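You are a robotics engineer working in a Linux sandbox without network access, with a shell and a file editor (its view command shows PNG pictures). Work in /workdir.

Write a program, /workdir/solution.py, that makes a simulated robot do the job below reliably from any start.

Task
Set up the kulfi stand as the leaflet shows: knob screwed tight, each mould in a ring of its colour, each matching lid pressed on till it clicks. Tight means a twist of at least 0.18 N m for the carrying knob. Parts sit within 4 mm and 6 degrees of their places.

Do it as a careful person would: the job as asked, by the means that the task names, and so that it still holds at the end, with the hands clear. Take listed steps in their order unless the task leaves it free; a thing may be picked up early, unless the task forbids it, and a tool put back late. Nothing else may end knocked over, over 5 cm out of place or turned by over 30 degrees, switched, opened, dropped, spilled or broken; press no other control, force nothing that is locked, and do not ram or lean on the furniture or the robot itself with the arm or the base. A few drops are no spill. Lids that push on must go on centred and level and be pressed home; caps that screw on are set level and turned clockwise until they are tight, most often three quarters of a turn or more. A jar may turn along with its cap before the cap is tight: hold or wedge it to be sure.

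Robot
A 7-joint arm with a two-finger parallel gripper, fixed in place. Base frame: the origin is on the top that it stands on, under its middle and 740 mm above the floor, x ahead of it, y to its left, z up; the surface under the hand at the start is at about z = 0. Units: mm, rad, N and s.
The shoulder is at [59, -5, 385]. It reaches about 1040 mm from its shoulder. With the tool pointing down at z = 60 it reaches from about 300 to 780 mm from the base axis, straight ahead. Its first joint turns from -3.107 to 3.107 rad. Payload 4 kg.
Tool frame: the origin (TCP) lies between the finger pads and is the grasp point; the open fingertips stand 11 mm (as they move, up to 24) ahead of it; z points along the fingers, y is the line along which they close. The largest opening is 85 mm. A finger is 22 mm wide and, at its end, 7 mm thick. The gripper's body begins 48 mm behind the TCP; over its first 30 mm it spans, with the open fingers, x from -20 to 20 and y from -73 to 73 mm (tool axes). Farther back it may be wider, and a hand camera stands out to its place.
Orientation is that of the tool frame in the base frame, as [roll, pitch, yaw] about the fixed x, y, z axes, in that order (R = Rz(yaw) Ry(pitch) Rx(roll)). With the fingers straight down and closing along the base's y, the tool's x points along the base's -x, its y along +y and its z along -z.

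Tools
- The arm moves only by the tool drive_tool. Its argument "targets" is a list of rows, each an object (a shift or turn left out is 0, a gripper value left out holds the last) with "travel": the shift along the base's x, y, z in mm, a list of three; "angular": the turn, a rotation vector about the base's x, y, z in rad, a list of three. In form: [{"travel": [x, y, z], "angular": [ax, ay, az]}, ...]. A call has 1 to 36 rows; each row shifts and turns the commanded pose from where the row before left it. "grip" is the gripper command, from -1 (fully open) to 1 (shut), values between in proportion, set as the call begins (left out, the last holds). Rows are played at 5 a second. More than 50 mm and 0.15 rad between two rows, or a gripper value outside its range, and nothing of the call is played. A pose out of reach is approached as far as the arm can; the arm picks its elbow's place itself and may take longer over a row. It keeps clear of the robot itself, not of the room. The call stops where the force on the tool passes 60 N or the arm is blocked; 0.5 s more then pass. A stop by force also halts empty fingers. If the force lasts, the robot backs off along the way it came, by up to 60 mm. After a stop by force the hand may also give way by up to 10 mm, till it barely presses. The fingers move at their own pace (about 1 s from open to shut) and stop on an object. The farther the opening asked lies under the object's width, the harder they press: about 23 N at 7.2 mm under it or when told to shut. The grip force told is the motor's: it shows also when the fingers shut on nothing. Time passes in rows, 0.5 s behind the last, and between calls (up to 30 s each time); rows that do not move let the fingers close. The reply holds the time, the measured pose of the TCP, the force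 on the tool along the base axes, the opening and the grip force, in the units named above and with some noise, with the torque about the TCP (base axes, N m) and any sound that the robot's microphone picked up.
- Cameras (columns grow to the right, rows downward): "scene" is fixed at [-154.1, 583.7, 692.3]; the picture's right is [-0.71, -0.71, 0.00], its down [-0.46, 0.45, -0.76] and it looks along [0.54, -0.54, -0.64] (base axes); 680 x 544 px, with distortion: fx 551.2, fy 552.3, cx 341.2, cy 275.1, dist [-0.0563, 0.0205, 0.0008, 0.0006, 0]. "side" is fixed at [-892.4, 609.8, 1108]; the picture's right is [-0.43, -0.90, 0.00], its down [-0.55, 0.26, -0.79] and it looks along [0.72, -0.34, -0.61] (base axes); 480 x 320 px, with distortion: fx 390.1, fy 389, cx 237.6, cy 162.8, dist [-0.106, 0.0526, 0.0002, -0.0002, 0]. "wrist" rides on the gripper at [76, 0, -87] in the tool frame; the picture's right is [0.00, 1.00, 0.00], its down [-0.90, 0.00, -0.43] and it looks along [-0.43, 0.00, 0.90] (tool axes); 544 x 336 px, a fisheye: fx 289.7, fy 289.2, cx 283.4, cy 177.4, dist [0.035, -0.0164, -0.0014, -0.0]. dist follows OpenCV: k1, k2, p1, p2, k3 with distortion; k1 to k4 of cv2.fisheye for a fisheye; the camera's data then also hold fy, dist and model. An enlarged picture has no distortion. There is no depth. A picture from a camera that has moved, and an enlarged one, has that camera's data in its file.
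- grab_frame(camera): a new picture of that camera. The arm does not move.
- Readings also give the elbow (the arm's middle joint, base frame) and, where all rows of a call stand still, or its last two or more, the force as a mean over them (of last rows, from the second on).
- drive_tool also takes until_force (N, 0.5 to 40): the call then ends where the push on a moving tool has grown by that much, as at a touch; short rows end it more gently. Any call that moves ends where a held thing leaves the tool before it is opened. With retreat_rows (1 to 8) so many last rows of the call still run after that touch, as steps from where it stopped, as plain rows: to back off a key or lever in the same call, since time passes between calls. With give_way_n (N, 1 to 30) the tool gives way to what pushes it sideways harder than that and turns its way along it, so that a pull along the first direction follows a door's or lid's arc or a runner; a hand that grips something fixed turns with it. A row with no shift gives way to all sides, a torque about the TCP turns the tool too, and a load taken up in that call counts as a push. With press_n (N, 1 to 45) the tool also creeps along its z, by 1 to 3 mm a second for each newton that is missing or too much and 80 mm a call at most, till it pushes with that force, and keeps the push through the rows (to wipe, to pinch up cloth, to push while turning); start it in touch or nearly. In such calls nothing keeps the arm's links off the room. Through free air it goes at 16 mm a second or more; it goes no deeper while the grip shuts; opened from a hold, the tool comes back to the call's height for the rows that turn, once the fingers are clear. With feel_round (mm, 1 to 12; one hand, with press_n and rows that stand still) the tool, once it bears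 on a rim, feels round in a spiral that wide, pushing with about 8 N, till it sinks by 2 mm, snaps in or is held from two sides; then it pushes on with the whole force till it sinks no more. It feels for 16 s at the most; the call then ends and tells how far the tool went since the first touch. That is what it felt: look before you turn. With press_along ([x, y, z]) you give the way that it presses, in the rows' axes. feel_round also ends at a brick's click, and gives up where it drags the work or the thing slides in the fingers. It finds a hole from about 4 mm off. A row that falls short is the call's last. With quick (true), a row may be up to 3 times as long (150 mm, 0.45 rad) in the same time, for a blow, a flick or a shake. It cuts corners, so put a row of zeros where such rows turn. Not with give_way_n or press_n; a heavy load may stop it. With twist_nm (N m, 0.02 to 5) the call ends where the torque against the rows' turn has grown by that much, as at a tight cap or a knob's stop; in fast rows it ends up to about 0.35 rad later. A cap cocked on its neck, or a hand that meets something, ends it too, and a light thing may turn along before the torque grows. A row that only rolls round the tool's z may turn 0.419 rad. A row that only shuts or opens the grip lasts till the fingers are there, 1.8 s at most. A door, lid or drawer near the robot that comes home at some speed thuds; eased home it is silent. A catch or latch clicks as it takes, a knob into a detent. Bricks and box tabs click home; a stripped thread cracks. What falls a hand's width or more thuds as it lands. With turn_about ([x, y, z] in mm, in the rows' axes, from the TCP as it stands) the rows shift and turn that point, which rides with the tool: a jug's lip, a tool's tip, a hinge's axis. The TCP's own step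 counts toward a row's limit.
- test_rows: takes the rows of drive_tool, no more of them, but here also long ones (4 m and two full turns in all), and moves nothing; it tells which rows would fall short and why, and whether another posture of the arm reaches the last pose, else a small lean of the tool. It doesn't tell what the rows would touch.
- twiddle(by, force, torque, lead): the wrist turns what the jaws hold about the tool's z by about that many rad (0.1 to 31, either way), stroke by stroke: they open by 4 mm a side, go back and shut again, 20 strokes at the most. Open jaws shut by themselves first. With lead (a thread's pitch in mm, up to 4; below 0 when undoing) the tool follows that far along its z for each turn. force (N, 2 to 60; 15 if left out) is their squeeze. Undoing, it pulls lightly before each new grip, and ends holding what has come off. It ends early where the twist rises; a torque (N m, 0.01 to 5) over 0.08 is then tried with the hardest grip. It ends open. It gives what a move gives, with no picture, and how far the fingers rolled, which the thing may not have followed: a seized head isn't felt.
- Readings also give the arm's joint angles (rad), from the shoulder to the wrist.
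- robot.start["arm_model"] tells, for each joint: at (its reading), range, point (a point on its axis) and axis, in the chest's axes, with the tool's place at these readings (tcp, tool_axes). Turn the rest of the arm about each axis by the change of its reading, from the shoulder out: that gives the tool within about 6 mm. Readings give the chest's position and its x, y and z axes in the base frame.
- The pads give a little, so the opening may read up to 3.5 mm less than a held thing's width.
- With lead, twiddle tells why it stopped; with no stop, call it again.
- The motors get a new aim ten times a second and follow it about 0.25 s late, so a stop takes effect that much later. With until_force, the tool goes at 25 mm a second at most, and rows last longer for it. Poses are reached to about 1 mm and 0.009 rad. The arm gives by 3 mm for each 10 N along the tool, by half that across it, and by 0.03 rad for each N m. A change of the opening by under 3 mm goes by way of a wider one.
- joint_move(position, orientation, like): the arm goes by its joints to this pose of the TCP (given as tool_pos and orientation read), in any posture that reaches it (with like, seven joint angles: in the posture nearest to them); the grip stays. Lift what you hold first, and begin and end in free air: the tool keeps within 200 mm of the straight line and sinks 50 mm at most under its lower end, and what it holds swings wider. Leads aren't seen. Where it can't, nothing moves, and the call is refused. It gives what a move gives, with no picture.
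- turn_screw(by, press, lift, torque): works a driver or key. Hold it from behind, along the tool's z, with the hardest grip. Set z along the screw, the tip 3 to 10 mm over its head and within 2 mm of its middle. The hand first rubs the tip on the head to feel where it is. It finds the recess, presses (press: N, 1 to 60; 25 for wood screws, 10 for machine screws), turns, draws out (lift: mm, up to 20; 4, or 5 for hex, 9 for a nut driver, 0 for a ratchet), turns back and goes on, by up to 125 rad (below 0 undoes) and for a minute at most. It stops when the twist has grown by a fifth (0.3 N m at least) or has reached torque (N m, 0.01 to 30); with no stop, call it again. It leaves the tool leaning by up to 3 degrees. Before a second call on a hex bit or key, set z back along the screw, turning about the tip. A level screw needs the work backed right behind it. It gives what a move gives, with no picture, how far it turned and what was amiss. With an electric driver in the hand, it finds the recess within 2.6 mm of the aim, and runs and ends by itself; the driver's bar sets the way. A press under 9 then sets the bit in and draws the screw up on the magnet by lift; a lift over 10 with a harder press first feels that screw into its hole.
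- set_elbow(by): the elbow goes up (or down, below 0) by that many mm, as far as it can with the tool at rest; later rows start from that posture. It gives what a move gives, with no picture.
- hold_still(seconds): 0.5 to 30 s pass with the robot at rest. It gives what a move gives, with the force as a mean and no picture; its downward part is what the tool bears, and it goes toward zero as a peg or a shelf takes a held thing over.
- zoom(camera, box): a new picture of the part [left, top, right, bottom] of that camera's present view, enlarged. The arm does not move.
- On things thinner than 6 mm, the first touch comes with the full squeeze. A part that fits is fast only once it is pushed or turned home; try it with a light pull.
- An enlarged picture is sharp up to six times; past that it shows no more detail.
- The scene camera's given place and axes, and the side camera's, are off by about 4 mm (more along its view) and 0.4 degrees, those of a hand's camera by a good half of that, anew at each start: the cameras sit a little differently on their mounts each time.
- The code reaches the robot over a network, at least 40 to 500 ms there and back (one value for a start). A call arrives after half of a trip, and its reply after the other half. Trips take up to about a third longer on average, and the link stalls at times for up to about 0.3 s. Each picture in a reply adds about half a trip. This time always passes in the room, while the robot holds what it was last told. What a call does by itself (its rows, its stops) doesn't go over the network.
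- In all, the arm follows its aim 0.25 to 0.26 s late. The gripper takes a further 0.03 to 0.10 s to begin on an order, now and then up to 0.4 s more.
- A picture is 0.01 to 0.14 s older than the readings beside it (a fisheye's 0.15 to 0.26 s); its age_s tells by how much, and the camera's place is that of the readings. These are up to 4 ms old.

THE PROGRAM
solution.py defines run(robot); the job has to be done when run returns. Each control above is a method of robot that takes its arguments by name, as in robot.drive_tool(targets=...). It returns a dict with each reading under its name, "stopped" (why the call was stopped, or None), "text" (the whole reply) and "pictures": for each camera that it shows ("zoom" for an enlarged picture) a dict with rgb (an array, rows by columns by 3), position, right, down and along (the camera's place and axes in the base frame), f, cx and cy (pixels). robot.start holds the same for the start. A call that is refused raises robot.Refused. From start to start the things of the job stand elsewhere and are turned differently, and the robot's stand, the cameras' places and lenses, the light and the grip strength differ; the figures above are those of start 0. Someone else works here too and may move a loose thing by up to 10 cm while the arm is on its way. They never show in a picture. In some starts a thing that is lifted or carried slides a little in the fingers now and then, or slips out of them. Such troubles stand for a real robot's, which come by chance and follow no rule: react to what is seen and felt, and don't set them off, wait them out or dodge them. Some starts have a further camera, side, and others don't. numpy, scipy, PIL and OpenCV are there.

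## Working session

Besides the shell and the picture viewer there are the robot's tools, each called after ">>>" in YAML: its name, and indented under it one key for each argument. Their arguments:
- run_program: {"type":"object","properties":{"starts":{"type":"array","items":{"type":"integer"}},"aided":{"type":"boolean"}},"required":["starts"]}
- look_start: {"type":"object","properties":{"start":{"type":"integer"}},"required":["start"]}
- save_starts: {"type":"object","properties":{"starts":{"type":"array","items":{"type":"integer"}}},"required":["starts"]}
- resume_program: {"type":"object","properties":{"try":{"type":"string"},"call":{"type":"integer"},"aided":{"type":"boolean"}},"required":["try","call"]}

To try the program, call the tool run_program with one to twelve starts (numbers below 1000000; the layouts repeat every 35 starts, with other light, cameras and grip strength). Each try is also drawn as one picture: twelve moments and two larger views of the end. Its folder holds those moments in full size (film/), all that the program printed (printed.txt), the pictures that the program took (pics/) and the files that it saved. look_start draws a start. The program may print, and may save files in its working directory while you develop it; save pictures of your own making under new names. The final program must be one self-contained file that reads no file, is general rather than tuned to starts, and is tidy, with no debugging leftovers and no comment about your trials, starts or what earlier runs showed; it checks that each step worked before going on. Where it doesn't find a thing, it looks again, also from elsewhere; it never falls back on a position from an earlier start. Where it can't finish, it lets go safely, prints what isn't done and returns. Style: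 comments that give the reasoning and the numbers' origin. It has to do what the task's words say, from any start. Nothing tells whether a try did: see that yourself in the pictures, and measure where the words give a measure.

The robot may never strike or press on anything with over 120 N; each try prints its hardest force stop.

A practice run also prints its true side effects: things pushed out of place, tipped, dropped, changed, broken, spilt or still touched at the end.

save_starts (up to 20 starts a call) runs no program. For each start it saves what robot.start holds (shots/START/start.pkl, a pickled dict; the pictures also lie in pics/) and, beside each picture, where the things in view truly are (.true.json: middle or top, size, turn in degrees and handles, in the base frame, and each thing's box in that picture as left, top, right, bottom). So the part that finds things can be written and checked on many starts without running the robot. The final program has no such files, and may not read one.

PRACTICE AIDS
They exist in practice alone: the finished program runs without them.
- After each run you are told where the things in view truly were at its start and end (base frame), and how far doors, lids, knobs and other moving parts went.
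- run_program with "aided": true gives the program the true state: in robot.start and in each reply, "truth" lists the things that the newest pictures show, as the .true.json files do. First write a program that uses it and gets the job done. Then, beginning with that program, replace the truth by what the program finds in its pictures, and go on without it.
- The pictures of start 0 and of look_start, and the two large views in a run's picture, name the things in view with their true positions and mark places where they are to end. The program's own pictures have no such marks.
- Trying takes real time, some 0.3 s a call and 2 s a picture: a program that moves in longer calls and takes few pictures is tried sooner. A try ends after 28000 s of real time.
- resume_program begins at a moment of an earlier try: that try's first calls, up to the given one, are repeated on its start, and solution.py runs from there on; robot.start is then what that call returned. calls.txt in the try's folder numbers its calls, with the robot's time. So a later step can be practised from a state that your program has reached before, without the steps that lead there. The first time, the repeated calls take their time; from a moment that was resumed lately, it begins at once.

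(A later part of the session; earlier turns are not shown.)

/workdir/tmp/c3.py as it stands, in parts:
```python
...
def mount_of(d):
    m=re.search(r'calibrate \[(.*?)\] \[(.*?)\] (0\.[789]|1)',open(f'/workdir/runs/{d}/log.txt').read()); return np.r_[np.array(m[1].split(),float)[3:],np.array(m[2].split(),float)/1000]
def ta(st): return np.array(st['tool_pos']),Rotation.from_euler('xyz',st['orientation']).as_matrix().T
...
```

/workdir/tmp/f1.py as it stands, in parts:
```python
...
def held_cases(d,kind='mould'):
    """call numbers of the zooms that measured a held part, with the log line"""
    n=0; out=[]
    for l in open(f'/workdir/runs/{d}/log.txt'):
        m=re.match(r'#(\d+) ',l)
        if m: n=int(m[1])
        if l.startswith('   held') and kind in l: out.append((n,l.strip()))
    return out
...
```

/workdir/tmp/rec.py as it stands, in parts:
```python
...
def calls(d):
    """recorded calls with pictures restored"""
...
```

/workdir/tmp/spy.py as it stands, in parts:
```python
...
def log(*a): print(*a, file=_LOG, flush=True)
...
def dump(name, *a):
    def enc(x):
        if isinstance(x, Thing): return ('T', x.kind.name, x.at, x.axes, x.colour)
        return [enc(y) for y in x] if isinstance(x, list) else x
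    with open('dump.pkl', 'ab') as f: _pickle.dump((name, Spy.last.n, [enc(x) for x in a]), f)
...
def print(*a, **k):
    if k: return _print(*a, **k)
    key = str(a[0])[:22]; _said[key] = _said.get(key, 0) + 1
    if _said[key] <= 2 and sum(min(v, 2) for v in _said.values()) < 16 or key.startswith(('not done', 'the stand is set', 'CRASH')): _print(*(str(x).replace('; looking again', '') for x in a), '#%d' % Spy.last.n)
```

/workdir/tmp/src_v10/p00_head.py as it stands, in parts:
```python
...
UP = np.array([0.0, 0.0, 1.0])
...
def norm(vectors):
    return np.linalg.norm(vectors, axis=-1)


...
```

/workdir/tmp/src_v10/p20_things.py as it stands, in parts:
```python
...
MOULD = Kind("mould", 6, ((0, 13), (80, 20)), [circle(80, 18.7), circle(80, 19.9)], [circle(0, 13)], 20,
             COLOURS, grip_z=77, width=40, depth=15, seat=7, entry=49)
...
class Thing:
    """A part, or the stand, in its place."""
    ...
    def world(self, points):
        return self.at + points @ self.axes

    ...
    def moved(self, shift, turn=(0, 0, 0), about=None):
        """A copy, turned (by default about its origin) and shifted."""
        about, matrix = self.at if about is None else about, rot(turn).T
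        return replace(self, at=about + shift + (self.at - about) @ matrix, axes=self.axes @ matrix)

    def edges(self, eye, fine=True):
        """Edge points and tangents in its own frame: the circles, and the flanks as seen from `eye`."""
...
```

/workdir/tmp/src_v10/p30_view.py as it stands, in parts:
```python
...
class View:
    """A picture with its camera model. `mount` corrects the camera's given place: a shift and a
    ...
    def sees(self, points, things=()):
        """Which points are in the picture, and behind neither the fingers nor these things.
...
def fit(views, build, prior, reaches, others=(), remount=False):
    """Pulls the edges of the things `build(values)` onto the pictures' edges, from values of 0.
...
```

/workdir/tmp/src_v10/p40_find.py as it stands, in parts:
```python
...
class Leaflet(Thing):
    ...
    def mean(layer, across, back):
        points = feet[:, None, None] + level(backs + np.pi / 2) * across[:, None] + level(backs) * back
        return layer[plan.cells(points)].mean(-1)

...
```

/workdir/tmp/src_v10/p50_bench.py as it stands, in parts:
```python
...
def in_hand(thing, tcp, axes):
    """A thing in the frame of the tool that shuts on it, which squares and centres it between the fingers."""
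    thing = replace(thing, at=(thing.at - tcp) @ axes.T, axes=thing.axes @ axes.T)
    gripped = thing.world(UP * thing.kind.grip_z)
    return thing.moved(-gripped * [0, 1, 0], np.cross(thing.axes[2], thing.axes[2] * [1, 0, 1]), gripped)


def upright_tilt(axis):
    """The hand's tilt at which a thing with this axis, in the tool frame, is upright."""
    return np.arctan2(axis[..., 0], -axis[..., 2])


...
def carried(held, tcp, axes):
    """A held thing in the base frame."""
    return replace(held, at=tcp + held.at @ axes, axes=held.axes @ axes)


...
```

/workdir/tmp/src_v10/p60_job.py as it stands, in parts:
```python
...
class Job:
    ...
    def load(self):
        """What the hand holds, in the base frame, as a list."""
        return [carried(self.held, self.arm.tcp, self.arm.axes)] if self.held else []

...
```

```bash
cd /workdir/tmp && cat f1.py f2.py c3.py ed.py lg.sh ev.sh
```

```text
from c3 import *
def held_cases(d,kind='mould'):
    """call numbers of the zooms that measured a held part, with the log line"""
    n=0; out=[]
    for l in open(f'/workdir/runs/{d}/log.txt'):
        m=re.match(r'#(\d+) ',l)
        if m: n=int(m[1])
        if l.startswith('   held') and kind in l: out.append((n,l.strip()))
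    return out
if __name__=='__main__':
  for d,lo,hi in (('044_start100',220,300),('044_start116',285,320),('044_start117',250,335),('044_start118',270,345)):
    C=calls(d)
    for n,l in held_cases(d):
        if lo<=n<=hi:
            st=next(C[k][2] for k in range(n,-1,-1) if 'tool_pos' in C[k][2]); tcp,ax=ta(st)
            t=min([t for t in C[n][2]['truth'] if t['name']=='kulfi mould'],key=lambda t:norm(t['centre']-tcp))
            print(d[-3:],n,re.sub(' +',' ',l[12:]),'| true in tool',((t['centre']-tcp)@ax.T).round(1),'tilt',t.get('tilt'),'handtilt %.2f'%np.arccos(-ax[2,2]),'w',st['opening'])
  print({k:v for k,v in t.items()})
from f1 import *
ims=[]
for d,n in (('044_start100',230),('044_start116',305),('044_start117',257),('044_start118',277)):
    C=calls(d); M=mount_of(d); v=vat(C,n,M); tcp,ax=v.hand[:2]
    t=min([t for t in C[n][2]['truth'] if t['name']=='kulfi mould'],key=lambda t:norm(t['centre']-tcp))
    th=Thing(MOULD,np.array(t['centre'])-40*UP); f,s=fit_held(v,th)
    print(d,n,'%.2f'%s,f.middle-th.middle,f.axes[2])
    p=v.project(th.world(th.edges(v.eye)[0])); lo=np.maximum(p.min(0)-45,0).astype(int); hi=(p.max(0)+35).astype(int)
    im=np.clip(v.rgb[lo[1]:hi[1],lo[0]:hi[0]]*1.8,0,255).astype(np.uint8); k=380/im.shape[1]; raw=cv2.resize(im,None,fx=k,fy=k,interpolation=cv2.INTER_CUBIC); im=raw.copy()
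    for g,c in ((th,(0,255,255)),(f,(255,0,0))):
        P=g.world(g.edges(v.eye)[0]); P=P[v.sees(P,[g])]
        for q in (v.project(P)-lo+.5)*k-.5: cv2.circle(im,tuple(q.round().astype(int).tolist()),1,c,-1)
    ims.append(np.vstack([cv2.resize(x,(380,440)) for x in (raw,im)]))
Image.fromarray(np.hstack(ims)).save('v.png')
import sys; sys.path.insert(0,'/workdir/tmp')
from a6 import *
from PIL import Image
def mount_of(d):
    m=re.search(r'calibrate \[(.*?)\] \[(.*?)\] (0\.[789]|1)',open(f'/workdir/runs/{d}/log.txt').read()); return np.r_[np.array(m[1].split(),float)[3:],np.array(m[2].split(),float)/1000]
def ta(st): return np.array(st['tool_pos']),Rotation.from_euler('xyz',st['orientation']).as_matrix().T
def vat(C,n,mount):
    st=next(C[k][2] for k in range(n,-1,-1) if 'tool_pos' in C[k][2]); p=pic(C[n][2]); v=View(p,mount,(*ta(st),st['opening'])); v.rgb=p['rgb']; return v
if __name__=='__main__':
  d='034_start45'; C=calls(d); M=mount_of(d); rack=[t for t in things(C[0][2]['truth']) if t.kind is RACK][0]
  held=in_hand(rack,*ta(C[51][2])); ims=[]
  for n in (55,58):
    v=vat(C,n,M); t=[t for t in C[n][2]['truth'] if t['name']=='ring rack'][0]; th=carried(held,*v.hand[:2]); ax=v.hand[1]
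    R=[]
    for tw in np.arange(0,2*np.pi,.3):
        g=Thing(RACK,np.zeros(3),rot(np.radians(t['yaw'])*UP).T).moved(0,np.radians(t['tilt'])*level(tw)); g=g.moved(t['centre']-g.middle)
        R.append(fit_free([v],g,(2,1.5,1,.7))[::-1])
    s,g=best_of(R); print(n,'%.2f'%s,'middle',g.middle-t['centre'],'pivot moved',(g.world(UP*20)-th.world(UP*20))@ax.T,'rot',Rotation.from_matrix(g.axes.T@th.axes).as_rotvec()@ax.T,'axis',g.axes[2]@ax.T,held.axes[2])
    t0=time.time(); f,s=fit_held(v,th); print('   fit_held %.2f'%s,'pivot moved',(f.world(UP*20)-th.world(UP*20))@ax.T,'rot',Rotation.from_matrix(f.axes.T@th.axes).as_rotvec()@ax.T,'%.0fs'%(time.time()-t0))
    if n==55: ims=[draw(v,[g]),draw(v,[f])]
  Image.fromarray(np.hstack(ims)).save('v.png')
def edit(f,*pairs):
    f='/workdir/src/'+f
    s=open(f).read()
    for a,b in pairs:
        assert s.count(a)==1,(f,a,s.count(a))
        s=s.replace(a,b)
    open(f,'w').write(s)
#!/bin/bash
# lg.sh run from to [width]: compact log between call numbers
awk -v a=$2 -v b=$3 '/^#[0-9]+ /{n=substr($1,2)+0} n>=a&&n<=b' /workdir/runs/$1/log.txt | grep -v recognise | sed -e 's/drive_tool //' -e "s/{'camera': 'wrist'.*//" -e "s/'turn_about': \[[^]]*\], //" -e "s/\('grip': -\?[01]\.[0-9][0-9]\)[0-9]*/\1/" -e "s/'d': \[0.0, 0.0, 0.0\]//" -e "s/'//g" -e "s/ q \[[^]]*\]//" -e "s/; the commanded pose is now the measured one//" | cut -c1-${4:-200}
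#!/bin/bash
# ev.sh run [from to]: the notable events
/workdir/tmp/lg.sh $1 ${2:-0} ${3:-99999} 400 | awk '/^#[0-9]+ /{n=$1; if ($0~/snap|thud|crack/ && $0!~/until_force|press_n/) print n, "thud"; next} /TROUBLE|close|pull out|nudge|set down|peck|pressed|not tight|askew|Traceback|Error/ || (/^pick/ && /merit -/) {print n, $0}' | sed -e 's/array(//g' -e 's/foot_top_z.*//' -e 's/yaw: [-0-9.]*, //' -e 's/  */ /g' -e 's/\.[0-9][0-9]* /. /2g' -e 's/TROUBLE/!/' | cut -c1-${W:-170}
```

```bash
cd /workdir/tmp && cat a6.py | head -50; ls ../runs | sed 's/_start.*//' | uniq -c | tail -16; nproc; free -g | head -2; sed -n 1,75p ../src/p50_bench.py
```

```text
import sys; sys.path.insert(0,'/workdir/tmp')
from lib import *
def bench_of(d,T):
    L=open(f'/workdir/runs/{d}/log.txt').read()
    m=re.search(r'^leaflet \[(.*?)\] (\S+)',L,re.M)
    leaf=Leaflet(Leaflet.KIND,np.array(m[1].split(),float),rot(np.radians(float(m[2]))*UP).T)
    th=things(T); b=Bench(leaf,th[0]); b.loose=th[1:]
    m=re.search(r'^found \d+ \d+ (.*)',L,re.M); b.walls=[(level(np.radians(w[0])),w[1],w[2] if len(w)>2 else 9999) for w in eval(m[1])]
    return b
if __name__=='__main__':
    d='026_start10'; C=calls(d); b=bench_of(d,C[0][2]['truth'])
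    rack=[t for t in b.loose if t.kind is RACK][0]; b.loose.remove(rack)
    for dy in (0,-10,-25):
      for h in (1.55,0.5):
        r=rack.moved([0,dy,0]); pose=np.array([-8.9,264.9+dy,34,h,-0.12]); held=in_hand(r,pose[:3],tool_axes(pose))
        t=time.time()
        try: print(np.array(b.route(raised(pose,18),np.array([216,186,138,1.54,-.12]),hand_points(26,held))).round(1).tolist())
        except Trouble as e: print(e)
        print(time.time()-t)
      8 029
     12 030
      6 031
      4 032
      6 033
     12 034
      1 035
      1 036
     12 037
      8 038
      1 039
      1 040
      1 041
      1 042
     12 043
     12 044
2
               total        used        free      shared  buff/cache   available
Mem:               3           0           3           0           0           3

# ---------------------------------------------------------------- the bench, and ways through it

# The hand behind its fingers, in the tool frame, as measured in the scene camera's pictures:
# palm, body and wrist, the plug at the back, the camera, and the housing above the camera.
BODY = np.concatenate([block((-20, 20), (-38, 38), (-85, -48)),
                       *(circle(z, 40 if z > -200 else 48)[::6, 0] for z in range(-85, -341, -30)),
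                       block((-56, -35), (-18, 18), (-115, -75)), block((62, 99), (-18, 18), (-114, -77)),
                       block((35, 79), (-46, 46), (-170, -120))])
COMPASS = level(np.radians(np.arange(0, 360, 15)))
HEADINGS = np.radians(np.arange(-150, 151, 7.5))    # tried from the bearing of the arm
TILTS = sorted(0.12 * np.arange(-6, 10), key=abs)    # beyond these, camera or plug meet the table
BANKS = (0, -0.3, 0.3, -0.45, 0.45)


def hand_points(opening, held=None, slide=0):
    """Points on the surface of the hand and of what it holds, in the tool frame; of that,
    also where it would be if it slid out by so much."""
    corners = finger(opening)
    loops = np.concatenate([corners, (corners + np.roll(corners, 1, 1)) / 2], 1)
    points = np.linspace(loops[:-1], loops[1:], 3, endpoint=False).reshape(-1, 3)
    load = [held.world(held.edges(CAMERA)[0][::3]) + [0, 0, z] for z in {0, slide}] if held else []
    return np.concatenate([points, points * [1, -1, 1], BODY, *load])


def in_hand(thing, tcp, axes):
    """A thing in the frame of the tool that shuts on it, which squares and centres it between the fingers."""
    thing = replace(thing, at=(thing.at - tcp) @ axes.T, axes=thing.axes @ axes.T)
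    gripped = thing.world(UP * thing.kind.grip_z)
    return thing.moved(-gripped * [0, 1, 0], np.cross(thing.axes[2], thing.axes[2] * [1, 0, 1]), gripped)


def upright_tilt(axis):
    """The hand's tilt at which a thing with this axis, in the tool frame, is upright."""
    return np.arctan2(axis[..., 0], -axis[..., 2])


def slant_cost(tilt, bank):
    """A strong slant may flip the wrist over, and lets a part swing in the fingers."""
    return 10 * abs(tilt) + 25 * tilt ** 2 + 30 * abs(bank)


def grips(thing, tilt=0.0, bank=0.0):
    """Poses that hold a thing with this tilt and close square to its axis. If it leans, the hand
    leans the same way, so that less tilt is needed to bring it upright."""
    kind, ahead = thing.kind, bearing(thing.at - SHOULDER)
    along = wrap(bearing(thing.axes[2]) - ahead + np.array([0, np.pi]))
    poses = poses_at(thing.at, ahead + np.r_[HEADINGS, along], tilt)
    axis = tool_axes(poses) @ thing.axes[2]
    square, needed = np.abs(axis[:, 1]) < 0.1, np.abs(upright_tilt(axis))
    poses = poses[square & (needed < needed[square].min() + 0.3)]
    poses[:, 5] = bank
    tip = thing.world(UP * kind.grip_z) + kind.depth * tool_axes(poses)[:, 2]
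    # The fingertips' lower corners stay 2.5 mm over the table, or over the rack's spokes.
    corner = 11 * abs(np.sin(tilt)) + (kind.width / 2 + 16) * abs(np.sin(bank))
    tip[:, 2] = np.maximum(tip[:, 2], (thing.at[2] + 9 if kind is RACK else 2.5) + corner)
    poses[:, :3] = tip - fingertip(kind.width) * tool_axes(poses)[:, 2]
    return poses


def pinches(thing):
    """For heights all along a thing: its width there, and poses that close across it from any side."""
    axis, ahead = thing.axes[2], bearing(thing.at - SHOULDER)
    across = level(bearing(axis) + np.pi / 2)
    lines = COMPASS @ [across, np.cross(axis, across), axis]
    lines = lines[np.abs(lines[:, 2]) < 0.65, None]
    headings = ahead + wrap(bearing(lines) + np.pi / 2 - ahead)
    for z in np.linspace(thing.kind.height - 5, 5, thing.kind.height // 12):
        width = 2 * np.interp(z, *np.transpose(thing.kind.outline))
        poses = poses_at(thing.world(z * UP), headings, TILTS, -np.arcsin(lines[..., 2]))
        yield width, backed(poses.reshape(-1, 6), fingertip(width) - 6)    # the tips reach 6 mm past the axis


def placings(held, goal, headings=None, lean=0):
    """Poses that bring the held thing to the goal's place, upright or else leaning toward the hand's
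```

```bash
cd /workdir && ./build.sh dev >/dev/null; cd tmp && cat lib.py | head -60; sed -n 75,130p ../src/p50_bench.py; grep -m3 -A3 '   held.*mould' ../runs/044_start116/log.txt | cut -c1-220; ls ../runs/0{30,34,37,44}_*/ -d | wc -l; ls ../runs/044_start116
```

```text
import sys,glob,pickle,time; sys.path.insert(0,'/workdir/tmp')
from rec import calls,pic
from tile import tile
def log(*a): pass
for _f in sorted(glob.glob('/workdir/src/p*.py')): exec(compile(open(_f).read(),_f,'exec'))
np.set_printoptions(precision=2,suppress=True,linewidth=190)
NAME={'kulfi stand':STAND,'spacer tube':SPACER,'ring rack':RACK,'carrying knob':KNOB,'kulfi mould':MOULD,'mould lid':LID}
def views(d,kinds=('wrist',),mount=np.zeros(6)):
    C=calls(d); out=[]; st=C[0][2]
    for i,(n,k,r) in enumerate(C):
        if 'tool_pos' in r: st=r
        if i and r['pictures'] and k.get('camera')=='wrist' and list(r['pictures'])[0] in kinds:
            p=pic(r); v=View(p,mount,(np.array(st['tool_pos']),Rotation.from_euler('xyz',st['orientation']).as_matrix().T,st['opening'])); v.rgb=p['rgb']; v.n=i; v.truth=r.get('truth'); out.append(v)
    return out,C[0][2].get('truth')
def draw(v,things,scale=1,others=()):
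    im=cv2.resize(np.clip(v.rgb*(150/np.percentile(v.rgb,70)),0,255).astype(np.uint8),None,fx=scale,fy=scale,interpolation=cv2.INTER_CUBIC)
    for t in things:
        P=t.world(t.edges(v.eye)[0]); 
        for u in v.project(P[v.sees(P,[*things,*others])]): cv2.circle(im,tuple(int(x) for x in np.round(((u+.5)*scale-.5)*16)),12,(0,255,255),-1,cv2.LINE_AA,4)
    return im
import re
def setup(d):
    V,T=views(d,('wrist','zoom'))
    m=re.search(r'calibrate \[(.*?)\] \[(.*?)\] (0\.[789]|1)',open(f'/workdir/runs/{d}/log.txt').read())
    mount=np.r_[np.array(m[1].split(),float)[3:],np.array(m[2].split(),float)/1000]
    import os
    if not os.path.exists(f'/workdir/tmp/mountc_{d}.npy') and d<'031':
        L=open(f'/workdir/runs/{d}/log.txt').read(); m=re.search(r'^calibrate \[(.*?)\] \[(.*?)\] (0\.[789]|1)',L,re.M); D={v.n:v for v in V}
        W=[D[int(n)] for n in re.findall(r'^#(\d+) zoom',L[:m.start()],re.M)[-3:]]; stand=things(W[-1].truth)[0]; stand.at[2]=0
        x,s=fit(W,lambda v:[stand.moved([v[0],v[1],0],v[2]*UP)],[8,8,.1,3,3,3,.005,.005,.005],(20,10,6,3,1.5,1,.7),remount=True); np.save(f'/workdir/tmp/mountc_{d}.npy',x[3:])
    if d<'031': mount=np.load(f'/workdir/tmp/mountc_{d}.npy')
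    m=re.search(r'^leaflet \[(.*?)\] (\S+)',open(f'/workdir/runs/{d}/log.txt').read(),re.M)
    L=Leaflet(Leaflet.KIND,np.array(m[1].split(),float),rot(np.radians(float(m[2]))*UP).T)
    for v in V: v.remount(mount); v.blank(L.corners())
    return {v.n:v for v in V},T
def things(T):
    out=[]
    for t in T:
        if t['name'] not in NAME: continue
        k=NAME[t['name']]; out.append(Thing(k,np.array(t['centre'])-UP*k.height/2,rot(np.radians(t['yaw'])*UP).T))
    return sorted(out,key=lambda t:t.kind is not STAND)
    """Poses that bring the held thing to the goal's place, upright or else leaning toward the hand's
    camera; the rack fits at every sixth of a turn."""
    tilt, ahead = upright_tilt(held.axes[2]) - lean, bearing(goal.at - SHOULDER)
    headings = ahead + HEADINGS if headings is None else np.array(headings)
    if held.kind is RACK:
        turned = bearing(held.axes[0] @ tool_axes(poses_at(goal.at, 0, tilt)))
        headings = np.unique((headings + wrap(goal.turn - turned - headings, SIXTH)).round(5))
    poses = poses_at(goal.at, headings, tilt)
    poses[:, :3] -= held.at @ tool_axes(poses)
    return poses


def pokes(point, tilts, opening=0):
    """Poses that put the middle of the fingertips' lowest edges at a point."""
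    poses = poses_at(point, bearing(point - SHOULDER) + HEADINGS[::2, None], tilts).reshape(-1, 6)
    x, _, z = tool_axes(poses).transpose(1, 0, 2)
    poses[:, :3] += 11 * np.sign(poses[:, 4:5]) * x - fingertip(opening) * z
    return poses


def carried(held, tcp, axes):
    """A held thing in the base frame."""
    return replace(held, at=tcp + held.at @ axes, axes=held.axes @ axes)


class Bench:
    """What is known of the table: the room, the stand with the parts fitted to it, the loose parts."""

    def __init__(self, leaflet, stand):
        self.leaflet, self.walls = leaflet, []
        self.built, self.loose = [stand], []
        self.failed = []    # poses from which a step went wrong
        self.random = np.random.default_rng(0)

    @property
    def stand(self):
        return self.built[0]

    def things(self, without=None):
        return [thing for thing in self.built + self.loose if thing is not without]

    def on_stand(self, thing):
        return norm((thing.middle - self.stand.at)[:2]) < STAND.radius + 25

    def bare_moulds(self):
        lids = [thing.at for thing in self.built if thing.kind is LID]
        return [t for t in self.built if t.kind is MOULD and all(norm((t.at - lid)[:2]) > 20 for lid in lids)]

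    def room_distance(self, points):
        """From the leaflet and the walls, less the 5 mm by which their places may be off."""
        walls = (np.maximum(far - points @ normal, points[..., 2] - top) for normal, far, top in self.walls)
        return np.min([self.leaflet.distance(points), *walls], 0) - 5

    def clearance(self, poses, points, without=None):
        """For each pose, the least gap round these tool points and the forearm."""
        world = poses[:, None, :3] + points @ tool_axes(poses)
   held yellow mould moved [-0.76 -0.82 -0.01] axis [0.   0.01 0.  ] 0.84 err [-0.6, -0.6, -0.5]
   stand [442.28 -77.81   0.  ] 12.0 0.72 truth [-0.7, 0.2, -0.5, -0.0]
#177 drive_tool {'until_force': 6, 'n': 6, 'd': [-1.0, 0.5, -51.5]} t 376.1 [381.7, -88.8, 138.0] F [-0.8, 0.0, 0.0] Mz -0.01 w 38.7 q [ 0.   0.6  0.4  2.2 -0.6  0.4 -1.5]  
#178 drive_tool {'n': 1, 'd': [-0.9, -0.8, -0.2]} t 377.1 [380.4, -89.2, 137.9] F [0.2, -0.1, -0.4] Mz -0.01 w 38.7 q [ 0.   0.6  0.4  2.2 -0.6  0.4 -1.5]  
--
   held pink mould moved [-0.28 -0.08  0.02] axis [ 0. -0.  0.] 0.90 err [-0.7, -0.7, -0.3]
   stand [442.16 -77.75   0.  ] 12.0 0.75 truth [-0.8, 0.2, -0.5, 0.0]
#196 drive_tool {'until_force': 6, 'n': 6, 'd': [2.0, -0.8, -50.7]} t 409.0 [461.8, -20.9, 137.6] F [-0.7, -0.6, 1.0] Mz 0.03 w 39.0 q [ 0.3  0.7  0.5  2.  -0.6  0.6 -1.8]  
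#197 drive_tool {'n': 1, 'd': [-0.8, 1.1, -0.3]} t 410.1 [461.4, -20.1, 136.4] F [0.2, -0.5, 0.5] Mz -0.02 w 39.0 q [ 0.3  0.7  0.5  2.  -0.6  0.6 -1.8]  
--
   held pink mould moved [ 3.16  0.34 -3.05] axis [-0.02 -0.    0.  ] 0.84 err [-0.4, -3.2, 1.8]
   stand [442.47 -77.84   0.  ] 12.0 0.73 truth [-0.5, 0.2, -0.5, 0.0]
#213 drive_tool {'until_force': 6, 'n': 6, 'd': [1.1, 1.4, -53.8]} t 441.4 [424.4, -136.1, 136.5] F [0.4, 0.0, -0.5] Mz 0.0 w 39.5 q [-0.4  0.7  0.1  2.  -0.3  0.6 -0.8]  
#214 drive_tool {'n': 1, 'd': [-0.5, -0.5, -1.0]} t 442.4 [423.8, -136.8, 135.2] F [-0.8, 0.9, -0.2] Mz -0.01 w 39.5 q [-0.4  0.7  0.1  2.  -0.3  0.6 -0.8]  
48
calls.pkl
calls.txt
dump.pkl
film
film.png
log.txt
pics
printed.txt
solution.py
```

```bash
cd /workdir/tmp && cat > g1.py <<'EOF'
from f1 import *
import os
out=[]
for dd in sorted(glob.glob('/workdir/runs/03[0-9]_*')+glob.glob('/workdir/runs/044_*')):
    d=os.path.basename(dd)
    if d<'031' or not os.path.exists(dd+'/log.txt'): continue
    try: C=calls(d); M=mount_of(d)
    except Exception as e: continue
    if not C[0][2].get('truth'): continue
    done=set()
    for n,l in held_cases(d):
        if n>=len(C) or not C[n][2].get('truth'): continue
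        # the shut before it
        k=n
        while k>0 and not (C[k][1].get('grip')==1 or C[k][1].get('grip',0)>0.99): k-=1
        if k in done or k==0: continue
        done.add(k)
        j=k
        while j>0 and not C[j][2].get('truth'): j-=1
        tcp0,ax0=ta(C[k][2])
        ms=[t for t in C[j][2]['truth'] if t['name']=='kulfi mould']
        if not ms: continue
        t0=min(ms,key=lambda t:norm(t['centre']-tcp0))
        if t0.get('tilt',0)>1 or abs(t0['centre'][2]-40)>2 or norm(t0['centre']-tcp0)>60: continue
        held=in_hand(Thing(MOULD,np.array(t0['centre'])-40*UP),tcp0,ax0)
        st=next(C[q][2] for q in range(n,-1,-1) if 'tool_pos' in C[q][2]); tcp,ax=ta(st)
        ms=[t for t in C[n][2]['truth'] if t['name']=='kulfi mould']
        t=min(ms,key=lambda t:norm(t['centre']-tcp))
        if norm(t['centre']-tcp)>80 or st['opening']<25: continue
        p=pic(C[n][2])
        out.append(dict(d=d,n=n,pic=p,M=M,hand=(tcp,ax,st['opening']),at=held.at,axes=held.axes,centre=np.array(t['centre']),tilt=t.get('tilt',0),colour=l.split()[1]))
pickle.dump(out,open('heldm.pkl','wb'))
print(len(out))
for c in out:
    th=carried(Thing(MOULD,c['at'],c['axes']),*c['hand'][:2]); c['mv']=c['centre']-th.middle; c['ht']=upright_tilt(c['axes'][2])
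print(np.unique(np.round([c['ht'] for c in out],1),return_counts=True))
print('moved>1.5:',[(c['d'],c['n'],c['mv'].round(1).tolist(),c['tilt'],round(c['ht'],2)) for c in out if norm(c['mv'])>1.5])
print('unmoved',np.mean([c['mv'] for c in out if norm(c['mv'])<1.5],0),np.std([c['mv'] for c in out if norm(c['mv'])<1.5],0))
EOF
timeout 500 python3 g1.py
```

```text
293
(array([-0.6, -0.5, -0.4, -0.2, -0.1, -0. ,  0.1,  0.2,  0.4,  0.5,  0.6,  0.7]), array([  1,   4,   6,  20,  27, 210,   2,   6,   8,   5,   2,   2]))
moved>1.5: [('034_start50', 250, [-4.6, 0.0, -1.3], 9, np.float64(0.0)), ('034_start69', 249, [0.4, 0.2, 5.1], 1, np.float64(0.0))]
unmoved [-0.02  0.03  0.11] [0.45 0.43 0.34]
```

```bash
cd /workdir/tmp && cat > g2.py <<'EOF'
from f1 import *
import multiprocessing as mp
cv2.setNumThreads(1)
CASES=pickle.load(open('heldm.pkl','rb'))
for c in CASES: c['ht']=upright_tilt(c['axes'][2])
z=[c for c in CASES if abs(c['ht'])<0.05]
SEL=[c for c in CASES if c['ht']<-0.05]+[c for c in CASES if c['ht']>0.05][::3]+z[::12]+[c for c in z if (c['d'],c['n']) in (('034_start50',250),('034_start69',249))]
def prep(c):
    v=View(c['pic'],c['M'],c['hand']); th=carried(Thing(MOULD,c['at'],c['axes']),*c['hand'][:2]); return v,th
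def attempt(view,thing,slid=0,swung=0,spun=0,aside=0,reaches=(6,3,1.5,1,.7),sw=0.08):
    pivot, axes = thing.world(UP * thing.kind.grip_z), view.hand[1]
    def build(v):
        return [thing.moved(v[:3] - slid * UP + aside * axes[0], (v[3:] + [0, swung, spun]) @ axes, pivot)]
    prior = [reaches[0] / 1.5] * 2 + [0.15 + 0.7 * (slid != 0), 0.015, sw, 0.08]
    values, share = fit([view], build, prior, reaches)
    f=build(values)[0]; n=view.sees(f.world(f.edges(view.eye)[0]),[f]).sum()
    return share,n,f.at,f.axes[2],values
def job(i):
    c=SEL[i]; v,th=prep(c); R={}
    R['tight']=attempt(v,th,reaches=(3,1.5,1,.7),sw=0.012)
    R['loose']=attempt(v,th,reaches=(3,1.5,1,.7))
    for g in product((0,3,6,9,13,-4,-8),(0,-.15,.15,-.35,.35)): R[g]=attempt(v,th,*g)
    return dict(d=c['d'],n=c['n'],ht=c['ht'],at=th.at,centre=c['centre'],tilt=c['tilt'],R=R)
if __name__=='__main__':
    t=time.time()
    with mp.Pool(2) as P: res=P.map(job,range(len(SEL)))
    pickle.dump(res,open('g2.pkl','wb')); print(len(res),time.time()-t)
EOF
OMP_NUM_THREADS=1 OPENBLAS_NUM_THREADS=1 timeout 560 python3 g2.py && cat > g3.py <<'EOF'
import pickle,numpy as np
np.set_printoptions(precision=1,suppress=True,linewidth=200)
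res=pickle.load(open('g2.pkl','rb')); norm=np.linalg.norm
for r in sorted(res,key=lambda r:r['ht']):
    foot=r['centre']-[0,0,40]; R=r['R']
    def sc(k): return R[k][0]-(0.015 if k=='loose' else 0.1*(k[0]!=0)+0.1*abs(k[1])+0.03)
    cur=max([k for k in R if k!='tight'],key=sc); mv=max([k for k in R if k not in('tight','loose')],key=lambda k:R[k][0])
    f=lambda k:'%.2f n%3d e%4.1f z%5.1f'%(R[k][0],R[k][1],norm((R[k][2]-foot)[:2]),(R[k][2]-foot)[2])
    if norm(R[cur][2]-foot)>2.5 or R['tight'][0]<0.72 or norm(R['tight'][2]-foot)>2: print(r['d'],r['n'],'%5.2f'%r['ht'],'tight',f('tight'),'| now',f(cur),cur,'| top',f(mv),mv)
for lo,hi in ((-1,-.3),(-.3,-.2),(-.2,-.05),(-.05,.05),(.05,1)):
    S=[r for r in res if lo<r['ht']<hi and r['tilt']<3]
    print(lo,hi,len(S),'tight share',np.percentile([r['R']['tight'][0] for r in S],[0,50]).round(2).tolist(),'err',np.percentile([norm((r['R']['tight'][2]-r['centre'])[:2]) for r in S],[50,100]),'loose',np.percentile([norm((r['R']['loose'][2]-r['centre'])[:2]) for r in S],[50,100]))
EOF
python3 g3.py
```

```text
87 31.849401235580444
034_start50 232 -0.49 tight 0.78 n 90 e 3.0 z  0.2 | now 0.79 n 90 e 2.8 z  0.2 (0, -0.35) | top 0.81 n 86 e 2.5 z  3.5 (-4, -0.15)
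038_start53 251 -0.48 tight 0.72 n 93 e 1.9 z -0.3 | now 0.81 n 94 e 2.9 z -0.3 loose | top 0.80 n 93 e 2.9 z -0.3 (0, 0)
034_start46 245 -0.48 tight 0.83 n 95 e 2.0 z -0.1 | now 0.82 n 95 e 2.1 z -0.1 (0, -0.15) | top 0.86 n 98 e 0.7 z -1.1 (3, 0)
031_start0 249 -0.37 tight 0.63 n 92 e 1.1 z -0.6 | now 0.84 n 93 e 2.6 z -0.5 (0, 0) | top 0.84 n 93 e 2.6 z -0.5 (0, 0)
037_start54 226 -0.36 tight 0.68 n 94 e 1.5 z -0.2 | now 0.73 n 96 e 1.7 z -0.2 loose | top 0.74 n 92 e 4.6 z  1.8 (-4, -0.15)
034_start43 247 -0.25 tight 0.68 n 98 e 0.6 z  0.0 | now 0.69 n 98 e 0.5 z  0.0 loose | top 0.78 n104 e 6.0 z -8.8 (9, -0.15)
037_start54 242 -0.24 tight 0.70 n 95 e 1.7 z  0.6 | now 0.67 n 93 e 2.8 z  0.6 loose | top 0.73 n106 e 6.1 z-12.9 (13, 0)
033_start19 318 -0.24 tight 0.70 n 93 e 0.9 z -0.6 | now 0.70 n 93 e 1.0 z -0.6 loose | top 0.76 n100 e 4.8 z -9.7 (9, -0.15)
031_start14 240 -0.12 tight 0.79 n 99 e 1.2 z  0.0 | now 0.81 n 96 e 4.8 z  2.9 (-4, 0) | top 0.81 n 96 e 4.8 z  2.9 (-4, 0)
037_start44 217 -0.12 tight 0.71 n 96 e 0.5 z -0.2 | now 0.76 n 96 e 0.3 z -0.2 loose | top 0.76 n 96 e 0.4 z -0.2 (0, 0)
034_start50 250  0.00 tight 0.53 n103 e 4.5 z  1.3 | now 0.64 n104 e17.7 z  3.7 (0, 0.35) | top 0.66 n 56 e31.9 z 17.8 (-8, -0.35)
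034_start69 249  0.00 tight 0.62 n 95 e 1.4 z -5.1 | now 0.95 n 91 e 0.2 z  1.1 (-8, -0.15) | top 0.95 n 91 e 0.2 z  1.1 (-8, -0.15)
034_start46 221  0.36 tight 0.76 n100 e 1.4 z -0.6 | now 0.96 n 55 e 4.0 z -0.6 loose | top 0.98 n 55 e 4.1 z -0.6 (0, -0.15)
044_start117 404  0.49 tight 0.94 n 51 e 1.2 z  0.1 | now 0.98 n 51 e 4.1 z  0.2 loose | top 1.00 n 51 e 6.6 z  0.4 (0, -0.15)
034_start57 269  0.60 tight 1.00 n 51 e 0.5 z -0.3 | now 1.00 n 51 e 2.7 z -0.2 loose | top 1.00 n 50 e 2.8 z -0.2 (0, 0)
-1 -0.3 11 tight share [0.63, 0.78] err [1.1 3. ] loose [1.4 3.5]
-0.3 -0.2 20 tight share [0.68, 0.79] err [0.9 2. ] loose [1.2 2.8]
-0.2 -0.05 27 tight share [0.71, 0.88] err [0.8 1.5] loose [0.8 2.2]
-0.05 0.05 19 tight share [0.62, 0.85] err [0.7 1.5] loose [0.7 2.4]
0.05 1 9 tight share [0.76, 0.85] err [0.9 1.4] loose [1.7 4.1]
```

```bash
cd /workdir/tmp && python3 f1.py | head -30 | cut -c1-230; python3 - <<'EOF'
import pickle
res=pickle.load(open('/workdir/tmp/g2.pkl','rb'))
print([(r['d'],r['n'],round(r['ht'],2)) for r in res if r['d'][:3]=='044'])
EOF
```

```text
100 230 mould moved [-27.79 -0.23 -12.57] axis [ 0.32 -0. 0.19] 0.94 err [11.2, 10.0, -1.2] | true in tool [-13.5   0.4  41.5] tilt 1 handtilt 0.36 w 38.9
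100 232 mould moved [12.65 0.01 9.4 ] axis [-0.16 -0. -0.12] 0.90 err [1.5, 5.5, -5.1] | true in tool [-14.1   0.4  42.1] tilt 21 handtilt 0.73 w 38.9
100 234 mould moved [1.02 0.08 0.58] axis [-0.02 -0. -0.01] 0.86 err [4.6, 4.3, -4.4] | true in tool [-13.7   0.   41.7] tilt 10 handtilt 0.54 w 38.9
100 261 mould moved [3.83 0.37 1.94] axis [-0.07 0.01 -0.04] 0.85 err [-6.2, 0.8, -4.7] | true in tool [-12.5   0.4  41.8] tilt 11 handtilt 0.52 w 38.9
100 290 mould moved [-5.03 0.06 -2.69] axis [ 0.08 -0. 0.04] 0.91 err [-6.5, -5.3, -3.4] | true in tool [-13.2   0.1  42.2] tilt 5 handtilt 0.44 w 38.9
116 289 ould moved [ 0.46 1.05 -0.12] axis [-0.01 -0.01 0. ] 0.79 err [-0.3, -0.8, 0.2] | true in tool [ 9.4 -0.1 43.6] tilt 0 handtilt 0.24 w 39.6
116 305 mould moved [-7.81 -0.04 -0.89] axis [0.07 0.01 0.03] 0.90 err [-4.4, 0.6, -2.4] | true in tool [-14.   -0.4  42.3] tilt 1 handtilt 0.37 w 38.6
117 257 mould moved [-9.7 -0.19 -1.18] axis [0.11 0. 0.05] 0.87 err [-3.8, 2.1, -2.1] | true in tool [-14.   -0.3  43.8] tilt 0 handtilt 0.36 w 39.1
117 293 mould moved [-3.22 -0.74 -1.74] axis [0.04 0. 0.02] 0.90 err [-0.5, 5.5, -3.7] | true in tool [-13.8  -0.6  42.6] tilt 6 handtilt 0.48 w 39.2
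117 330 mould moved [2.79 0.35 1.51] axis [-0.04 0. -0.02] 0.89 err [-4.7, -0.1, -3.4] | true in tool [-13.3   0.1  43.5] tilt 10 handtilt 0.52 w 39.2
118 277 ould moved [-15.25 -0.45 -5.12] axis [0.17 0. 0.06] 0.79 err [-5.7, -6.8, 0.6] | true in tool [-9.2  0.1 44.3] tilt 0 handtilt 0.24 w 38.9
118 280 ould moved [-7.28 0.04 10.79] axis [ 0.01 -0. 0. ] 0.79 err [7.3, 7.9, -14.3] | true in tool [-8.9  0.6 44. ] tilt 11 handtilt 0.43 w 38.9
118 311 ould moved [-8.52 1.19 -4.53] axis [ 0.1 -0. 0.05] 0.83 err [-9.7, -13.1, -13.9] | true in tool [-8.3  0.6 44.4] tilt 13 handtilt 0.44 w 39.3
118 339 ould moved [-18.37 -0.68 -15.98] axis [ 0.24 -0. 0.21] 0.75 err [2.7, 26.3, -13.9] | true in tool [-7.9 -0.6 44.5] tilt 19 handtilt 0.55 w 39.0
{'name': 'kulfi mould', 'centre': [400.0, -58.0, 160.0], 'size': [40.0, 40.0, 80.0], 'yaw': 10.0, 'tilt': 19, 'foot_top_z': [114.0, 206.0]}
[('044_start113', 257, np.float64(-0.24)), ('044_start114', 204, np.float64(-0.24)), ('044_start114', 218, np.float64(-0.12)), ('044_start115', 344, np.float64(-0.24)), ('044_start115', 363, np.float64(-0.12)), ('044_start115', 382, np.float64(-0.24)), ('044_start116', 212, np.float64(-0.12)), ('044_start116', 289, np.float64(-0.24)), ('044_start116', 342, np.float64(-0.48)), ('044_start117', 220, np.float64(-0.12)), ('044_start117', 238, np.float64(-0.12)), ('044_start118', 245, np.float64(-0.12)), ('044_start119', 239, np.float64(-0.12)), ('044_start119', 258, np.float64(-0.23)), ('044_start121', 233, np.float64(-0.12)), ('044_start122', 227, np.float64(-0.12)), ('044_start114', 232, np.float64(0.72)), ('044_start117', 404, np.float64(0.49)), ('044_start122', 242, np.float64(0.24)), ('044_start100', 200, np.float64(-0.0)), ('044_start113', 222, np.float64(0.01)), ('044_start117', 205, np.float64(-0.0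)), ('044_start121', 197, np.float64(-0.0))]
```

```bash
cd /workdir/tmp && cat > g4.py <<'EOF'
from g2 import *
SEL=[c for c in CASES if c['ht']>0.05]+[c for c in CASES if c['ht']<-0.05][::3]+z[::12]+[c for c in z if (c['d'],c['n']) in (('034_start69',249),)]
MOVES=[(0,0),(4,0),(8,0),(0,.15),(0,-.15),(5,.3)]
def job(a):
    i,m=a; c=SEL[i]; v,th=prep(c); R={}
    th=th.moved(m[0]*UP,-m[1]*c['hand'][1][1],th.world(UP*77))
    R['tight']=attempt(v,th,reaches=(3,1.5,1,.7),sw=0.012)
    R['loose']=attempt(v,th,reaches=(3,1.5,1,.7))
    for g in product((0,3,6,9,13,-4,-8),(0,-.15,.15,-.35,.35)): R[g]=attempt(v,th,*g)
    return dict(d=c['d'],n=c['n'],ht=c['ht'],m=m,centre=c['centre'],tilt=c['tilt'],R=R)
if __name__=='__main__':
    t=time.time()
    with mp.Pool(2) as P: res=P.map(job,list(product(range(len(SEL)),MOVES)))
    pickle.dump(res,open('g4.pkl','wb')); print(len(res),time.time()-t)
EOF
OMP_NUM_THREADS=1 OPENBLAS_NUM_THREADS=1 timeout 560 python3 g4.py && cat > g5.py <<'EOF'
import pickle,numpy as np
res=pickle.load(open('g4.pkl','rb')); norm=np.linalg.norm
def now(k,s,n): return -9 if k=='tight' else s-(0.015 if k=='loose' else 0.1*(k[0]!=0)+0.1*abs(k[1])+0.03)
def mk(base,pl,ps,pw,count):
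    def f(k,s,n):
        pen=0 if k=='tight' else pl if k=='loose' else pl+0.015+ps*(k[0]!=0)+pw*abs(k[1])
        return (s-pen-base)*(n if count else 1)
    return f
V={'now':now,'t.08':mk(0,.08,.07,.1,0),'t.12':mk(0,.12,.05,.1,0),'c.4 .05':mk(.4,.05,.08,.1,1),'c.4 .08':mk(.4,.08,.05,.1,1),'c.4 .12':mk(.4,.12,.04,.1,1),'c.2 .08':mk(.2,.08,.05,.1,1),'c.55 .08':mk(.55,.08,.05,.1,1)}
for name,f in V.items():
    row=[]
    for grp in (lambda h:h>.05,lambda h:h<.05):
      for m in [(0,0),(4,0),(8,0),(0,.15),(0,-.15),(5,.3)]:
        E=[]
        for r in res:
            if r['m']==m and grp(r['ht']):
                k=max(r['R'],key=lambda k:f(k,*r['R'][k][:2])); e=r['R'][k][2]-(r['centre']-[0,0,40]); E.append(norm(e[:2])>3 or abs(e[2])>2.5)
        row.append('%2d'%sum(E))
      row.append('/%d |'%len(E))
    print('%-9s'%name,*row)
EOF
python3 g5.py
```

```text
384 135.2601535320282
now        8 23 20 16 12 21 /25 |  0 21 13  1  0 10 /39 |
t.08       6 23 20 18 15 21 /25 |  0 29 17  1  1  7 /39 |
t.12       5 23 21 19 16 21 /25 |  0 32 18  4  2  4 /39 |
c.4 .05    3 23 19 14 15 21 /25 |  0 21  9  1  1  6 /39 |
c.4 .08    3 23 19 17 16 21 /25 |  0 20  7  2  2  3 /39 |
c.4 .12    3 23 20 16 18 21 /25 |  0 26 12  3  2  3 /39 |
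c.2 .08    4 24 19 16 17 20 /25 |  0 20  7  1  1  3 /39 |
c.55 .08   4 23 18 18 16 21 /25 |  0 20  8  3  2  3 /39 |
```

```bash
cd /workdir/tmp && cat >> g5.py <<'EOF'
f=V['c.4 .08']
for r in res:
    if r['m']==(0,0) and r['ht']>.05:
        k=max(r['R'],key=lambda k:f(k,*r['R'][k][:2])); foot=r['centre']-[0,0,40]; R=r['R']
        g=lambda k:'%.2f n%3d e%4.1f z%5.1f'%(R[k][0],R[k][1],norm((R[k][2]-foot)[:2]),(R[k][2]-foot)[2])
        if k!='tight' or R[k][0]<.75 or norm(R[k][2]-foot)>2: print(r['d'],r['n'],'%.2f'%r['ht'],g('tight'),'|',k,g(k))
EOF
python3 g5.py | tail -n +9
```

```text
033_start31 321 0.36 0.66 n101 e 1.0 z  0.1 | tight 0.66 n101 e 1.0 z  0.1
037_start50 289 0.47 0.82 n 50 e 0.7 z  0.2 | (-4, -0.15) 0.88 n 93 e 5.8 z  5.2
038_start37 286 0.36 0.62 n101 e 1.0 z  0.3 | tight 0.62 n101 e 1.0 z  0.3
038_start47 384 0.47 0.75 n 53 e 0.6 z -0.3 | loose 0.85 n 99 e 3.7 z -0.2
044_start100 230 0.36 0.67 n 99 e 2.5 z -0.4 | tight 0.67 n 99 e 2.5 z -0.4
044_start117 257 0.36 0.65 n100 e 0.8 z  0.5 | tight 0.65 n100 e 0.8 z  0.5
044_start117 404 0.49 0.94 n 51 e 1.2 z  0.1 | (-4, -0.15) 0.97 n 97 e 6.2 z  3.3
044_start118 277 0.24 0.74 n100 e 0.2 z  0.1 | tight 0.74 n100 e 0.2 z  0.1
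044_start121 252 0.24 0.72 n 98 e 0.5 z -0.5 | tight 0.72 n 98 e 0.5 z -0.5
```

```bash
cd /workdir/tmp && cat > g6.py <<'EOF'
import pickle,numpy as np
res=pickle.load(open('g4.pkl','rb')); norm=np.linalg.norm
def mk(base,pl,ps,pw,loose=True):
    def f(k,s,n,n0):
        if k=='loose' and not loose: return -99
        pen=0 if k=='tight' else pl if k=='loose' else pl+0.015+ps*(k[0]!=0)+pw*abs(k[1])
        return (s-pen-base)*min(n,n0)
    return f
for a in [(.4,.05,.08,.1),(.4,.08,.05,.1),(.4,.1,.03,.1),(.4,.1,.05,.1),(.4,.12,.03,.1),(0,.1,.03,.1),(0,.085,.03,.1,False),(0,.085,.05,.1,False),(0,.085,0,.1,False),(0,.1,0.02,.1,False)]:
    f=mk(*a); row=[]
    for grp in (lambda h:h>.05,lambda h:h<.05):
      for m in [(0,0),(4,0),(8,0),(0,.15),(0,-.15),(5,.3)]:
        E=[]
        for r in res:
            if r['m']==m and grp(r['ht']):
                k=max(r['R'],key=lambda k:f(k,*r['R'][k][:2],r['R']['tight'][1])); e=r['R'][k][2]-(r['centre']-[0,0,40]); E.append(norm(e[:2])>3 or abs(e[2])>2.5)
        row.append('%2d'%sum(E))
      row.append('/%d |'%len(E))
    print('%-32s'%(a,),*row)
EOF
python3 g6.py
```

```text
(0.4, 0.05, 0.08, 0.1)            2 23 19 16 14 21 /25 |  0 22 14  1  1  7 /39 |
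(0.4, 0.08, 0.05, 0.1)            2 23 19 18 15 21 /25 |  0 21 10  2  2  3 /39 |
(0.4, 0.1, 0.03, 0.1)             1 23 19 18 15 21 /25 |  0 21 10  4  2  3 /39 |
(0.4, 0.1, 0.05, 0.1)             1 23 20 18 15 21 /25 |  0 28 13  2  2  3 /39 |
(0.4, 0.12, 0.03, 0.1)            1 23 20 18 17 21 /25 |  0 28 13  4  2  3 /39 |
(0, 0.1, 0.03, 0.1)               1 23 19 18 16 21 /25 |  0 21  9  3  2  2 /39 |
(0, 0.085, 0.03, 0.1, False)      1 22 19 17 16 21 /25 |  0 19  6  3  4  2 /39 |
(0, 0.085, 0.05, 0.1, False)      1 22 19 17 16 21 /25 |  0 22 11  1  1  2 /39 |
(0, 0.085, 0, 0.1, False)         3 21 16 19 17 21 /25 |  0 10  4  6  6  2 /39 |
(0, 0.1, 0.02, 0.1, False)        1 22 19 17 16 21 /25 |  0 20  7  4  5  2 /39 |
```

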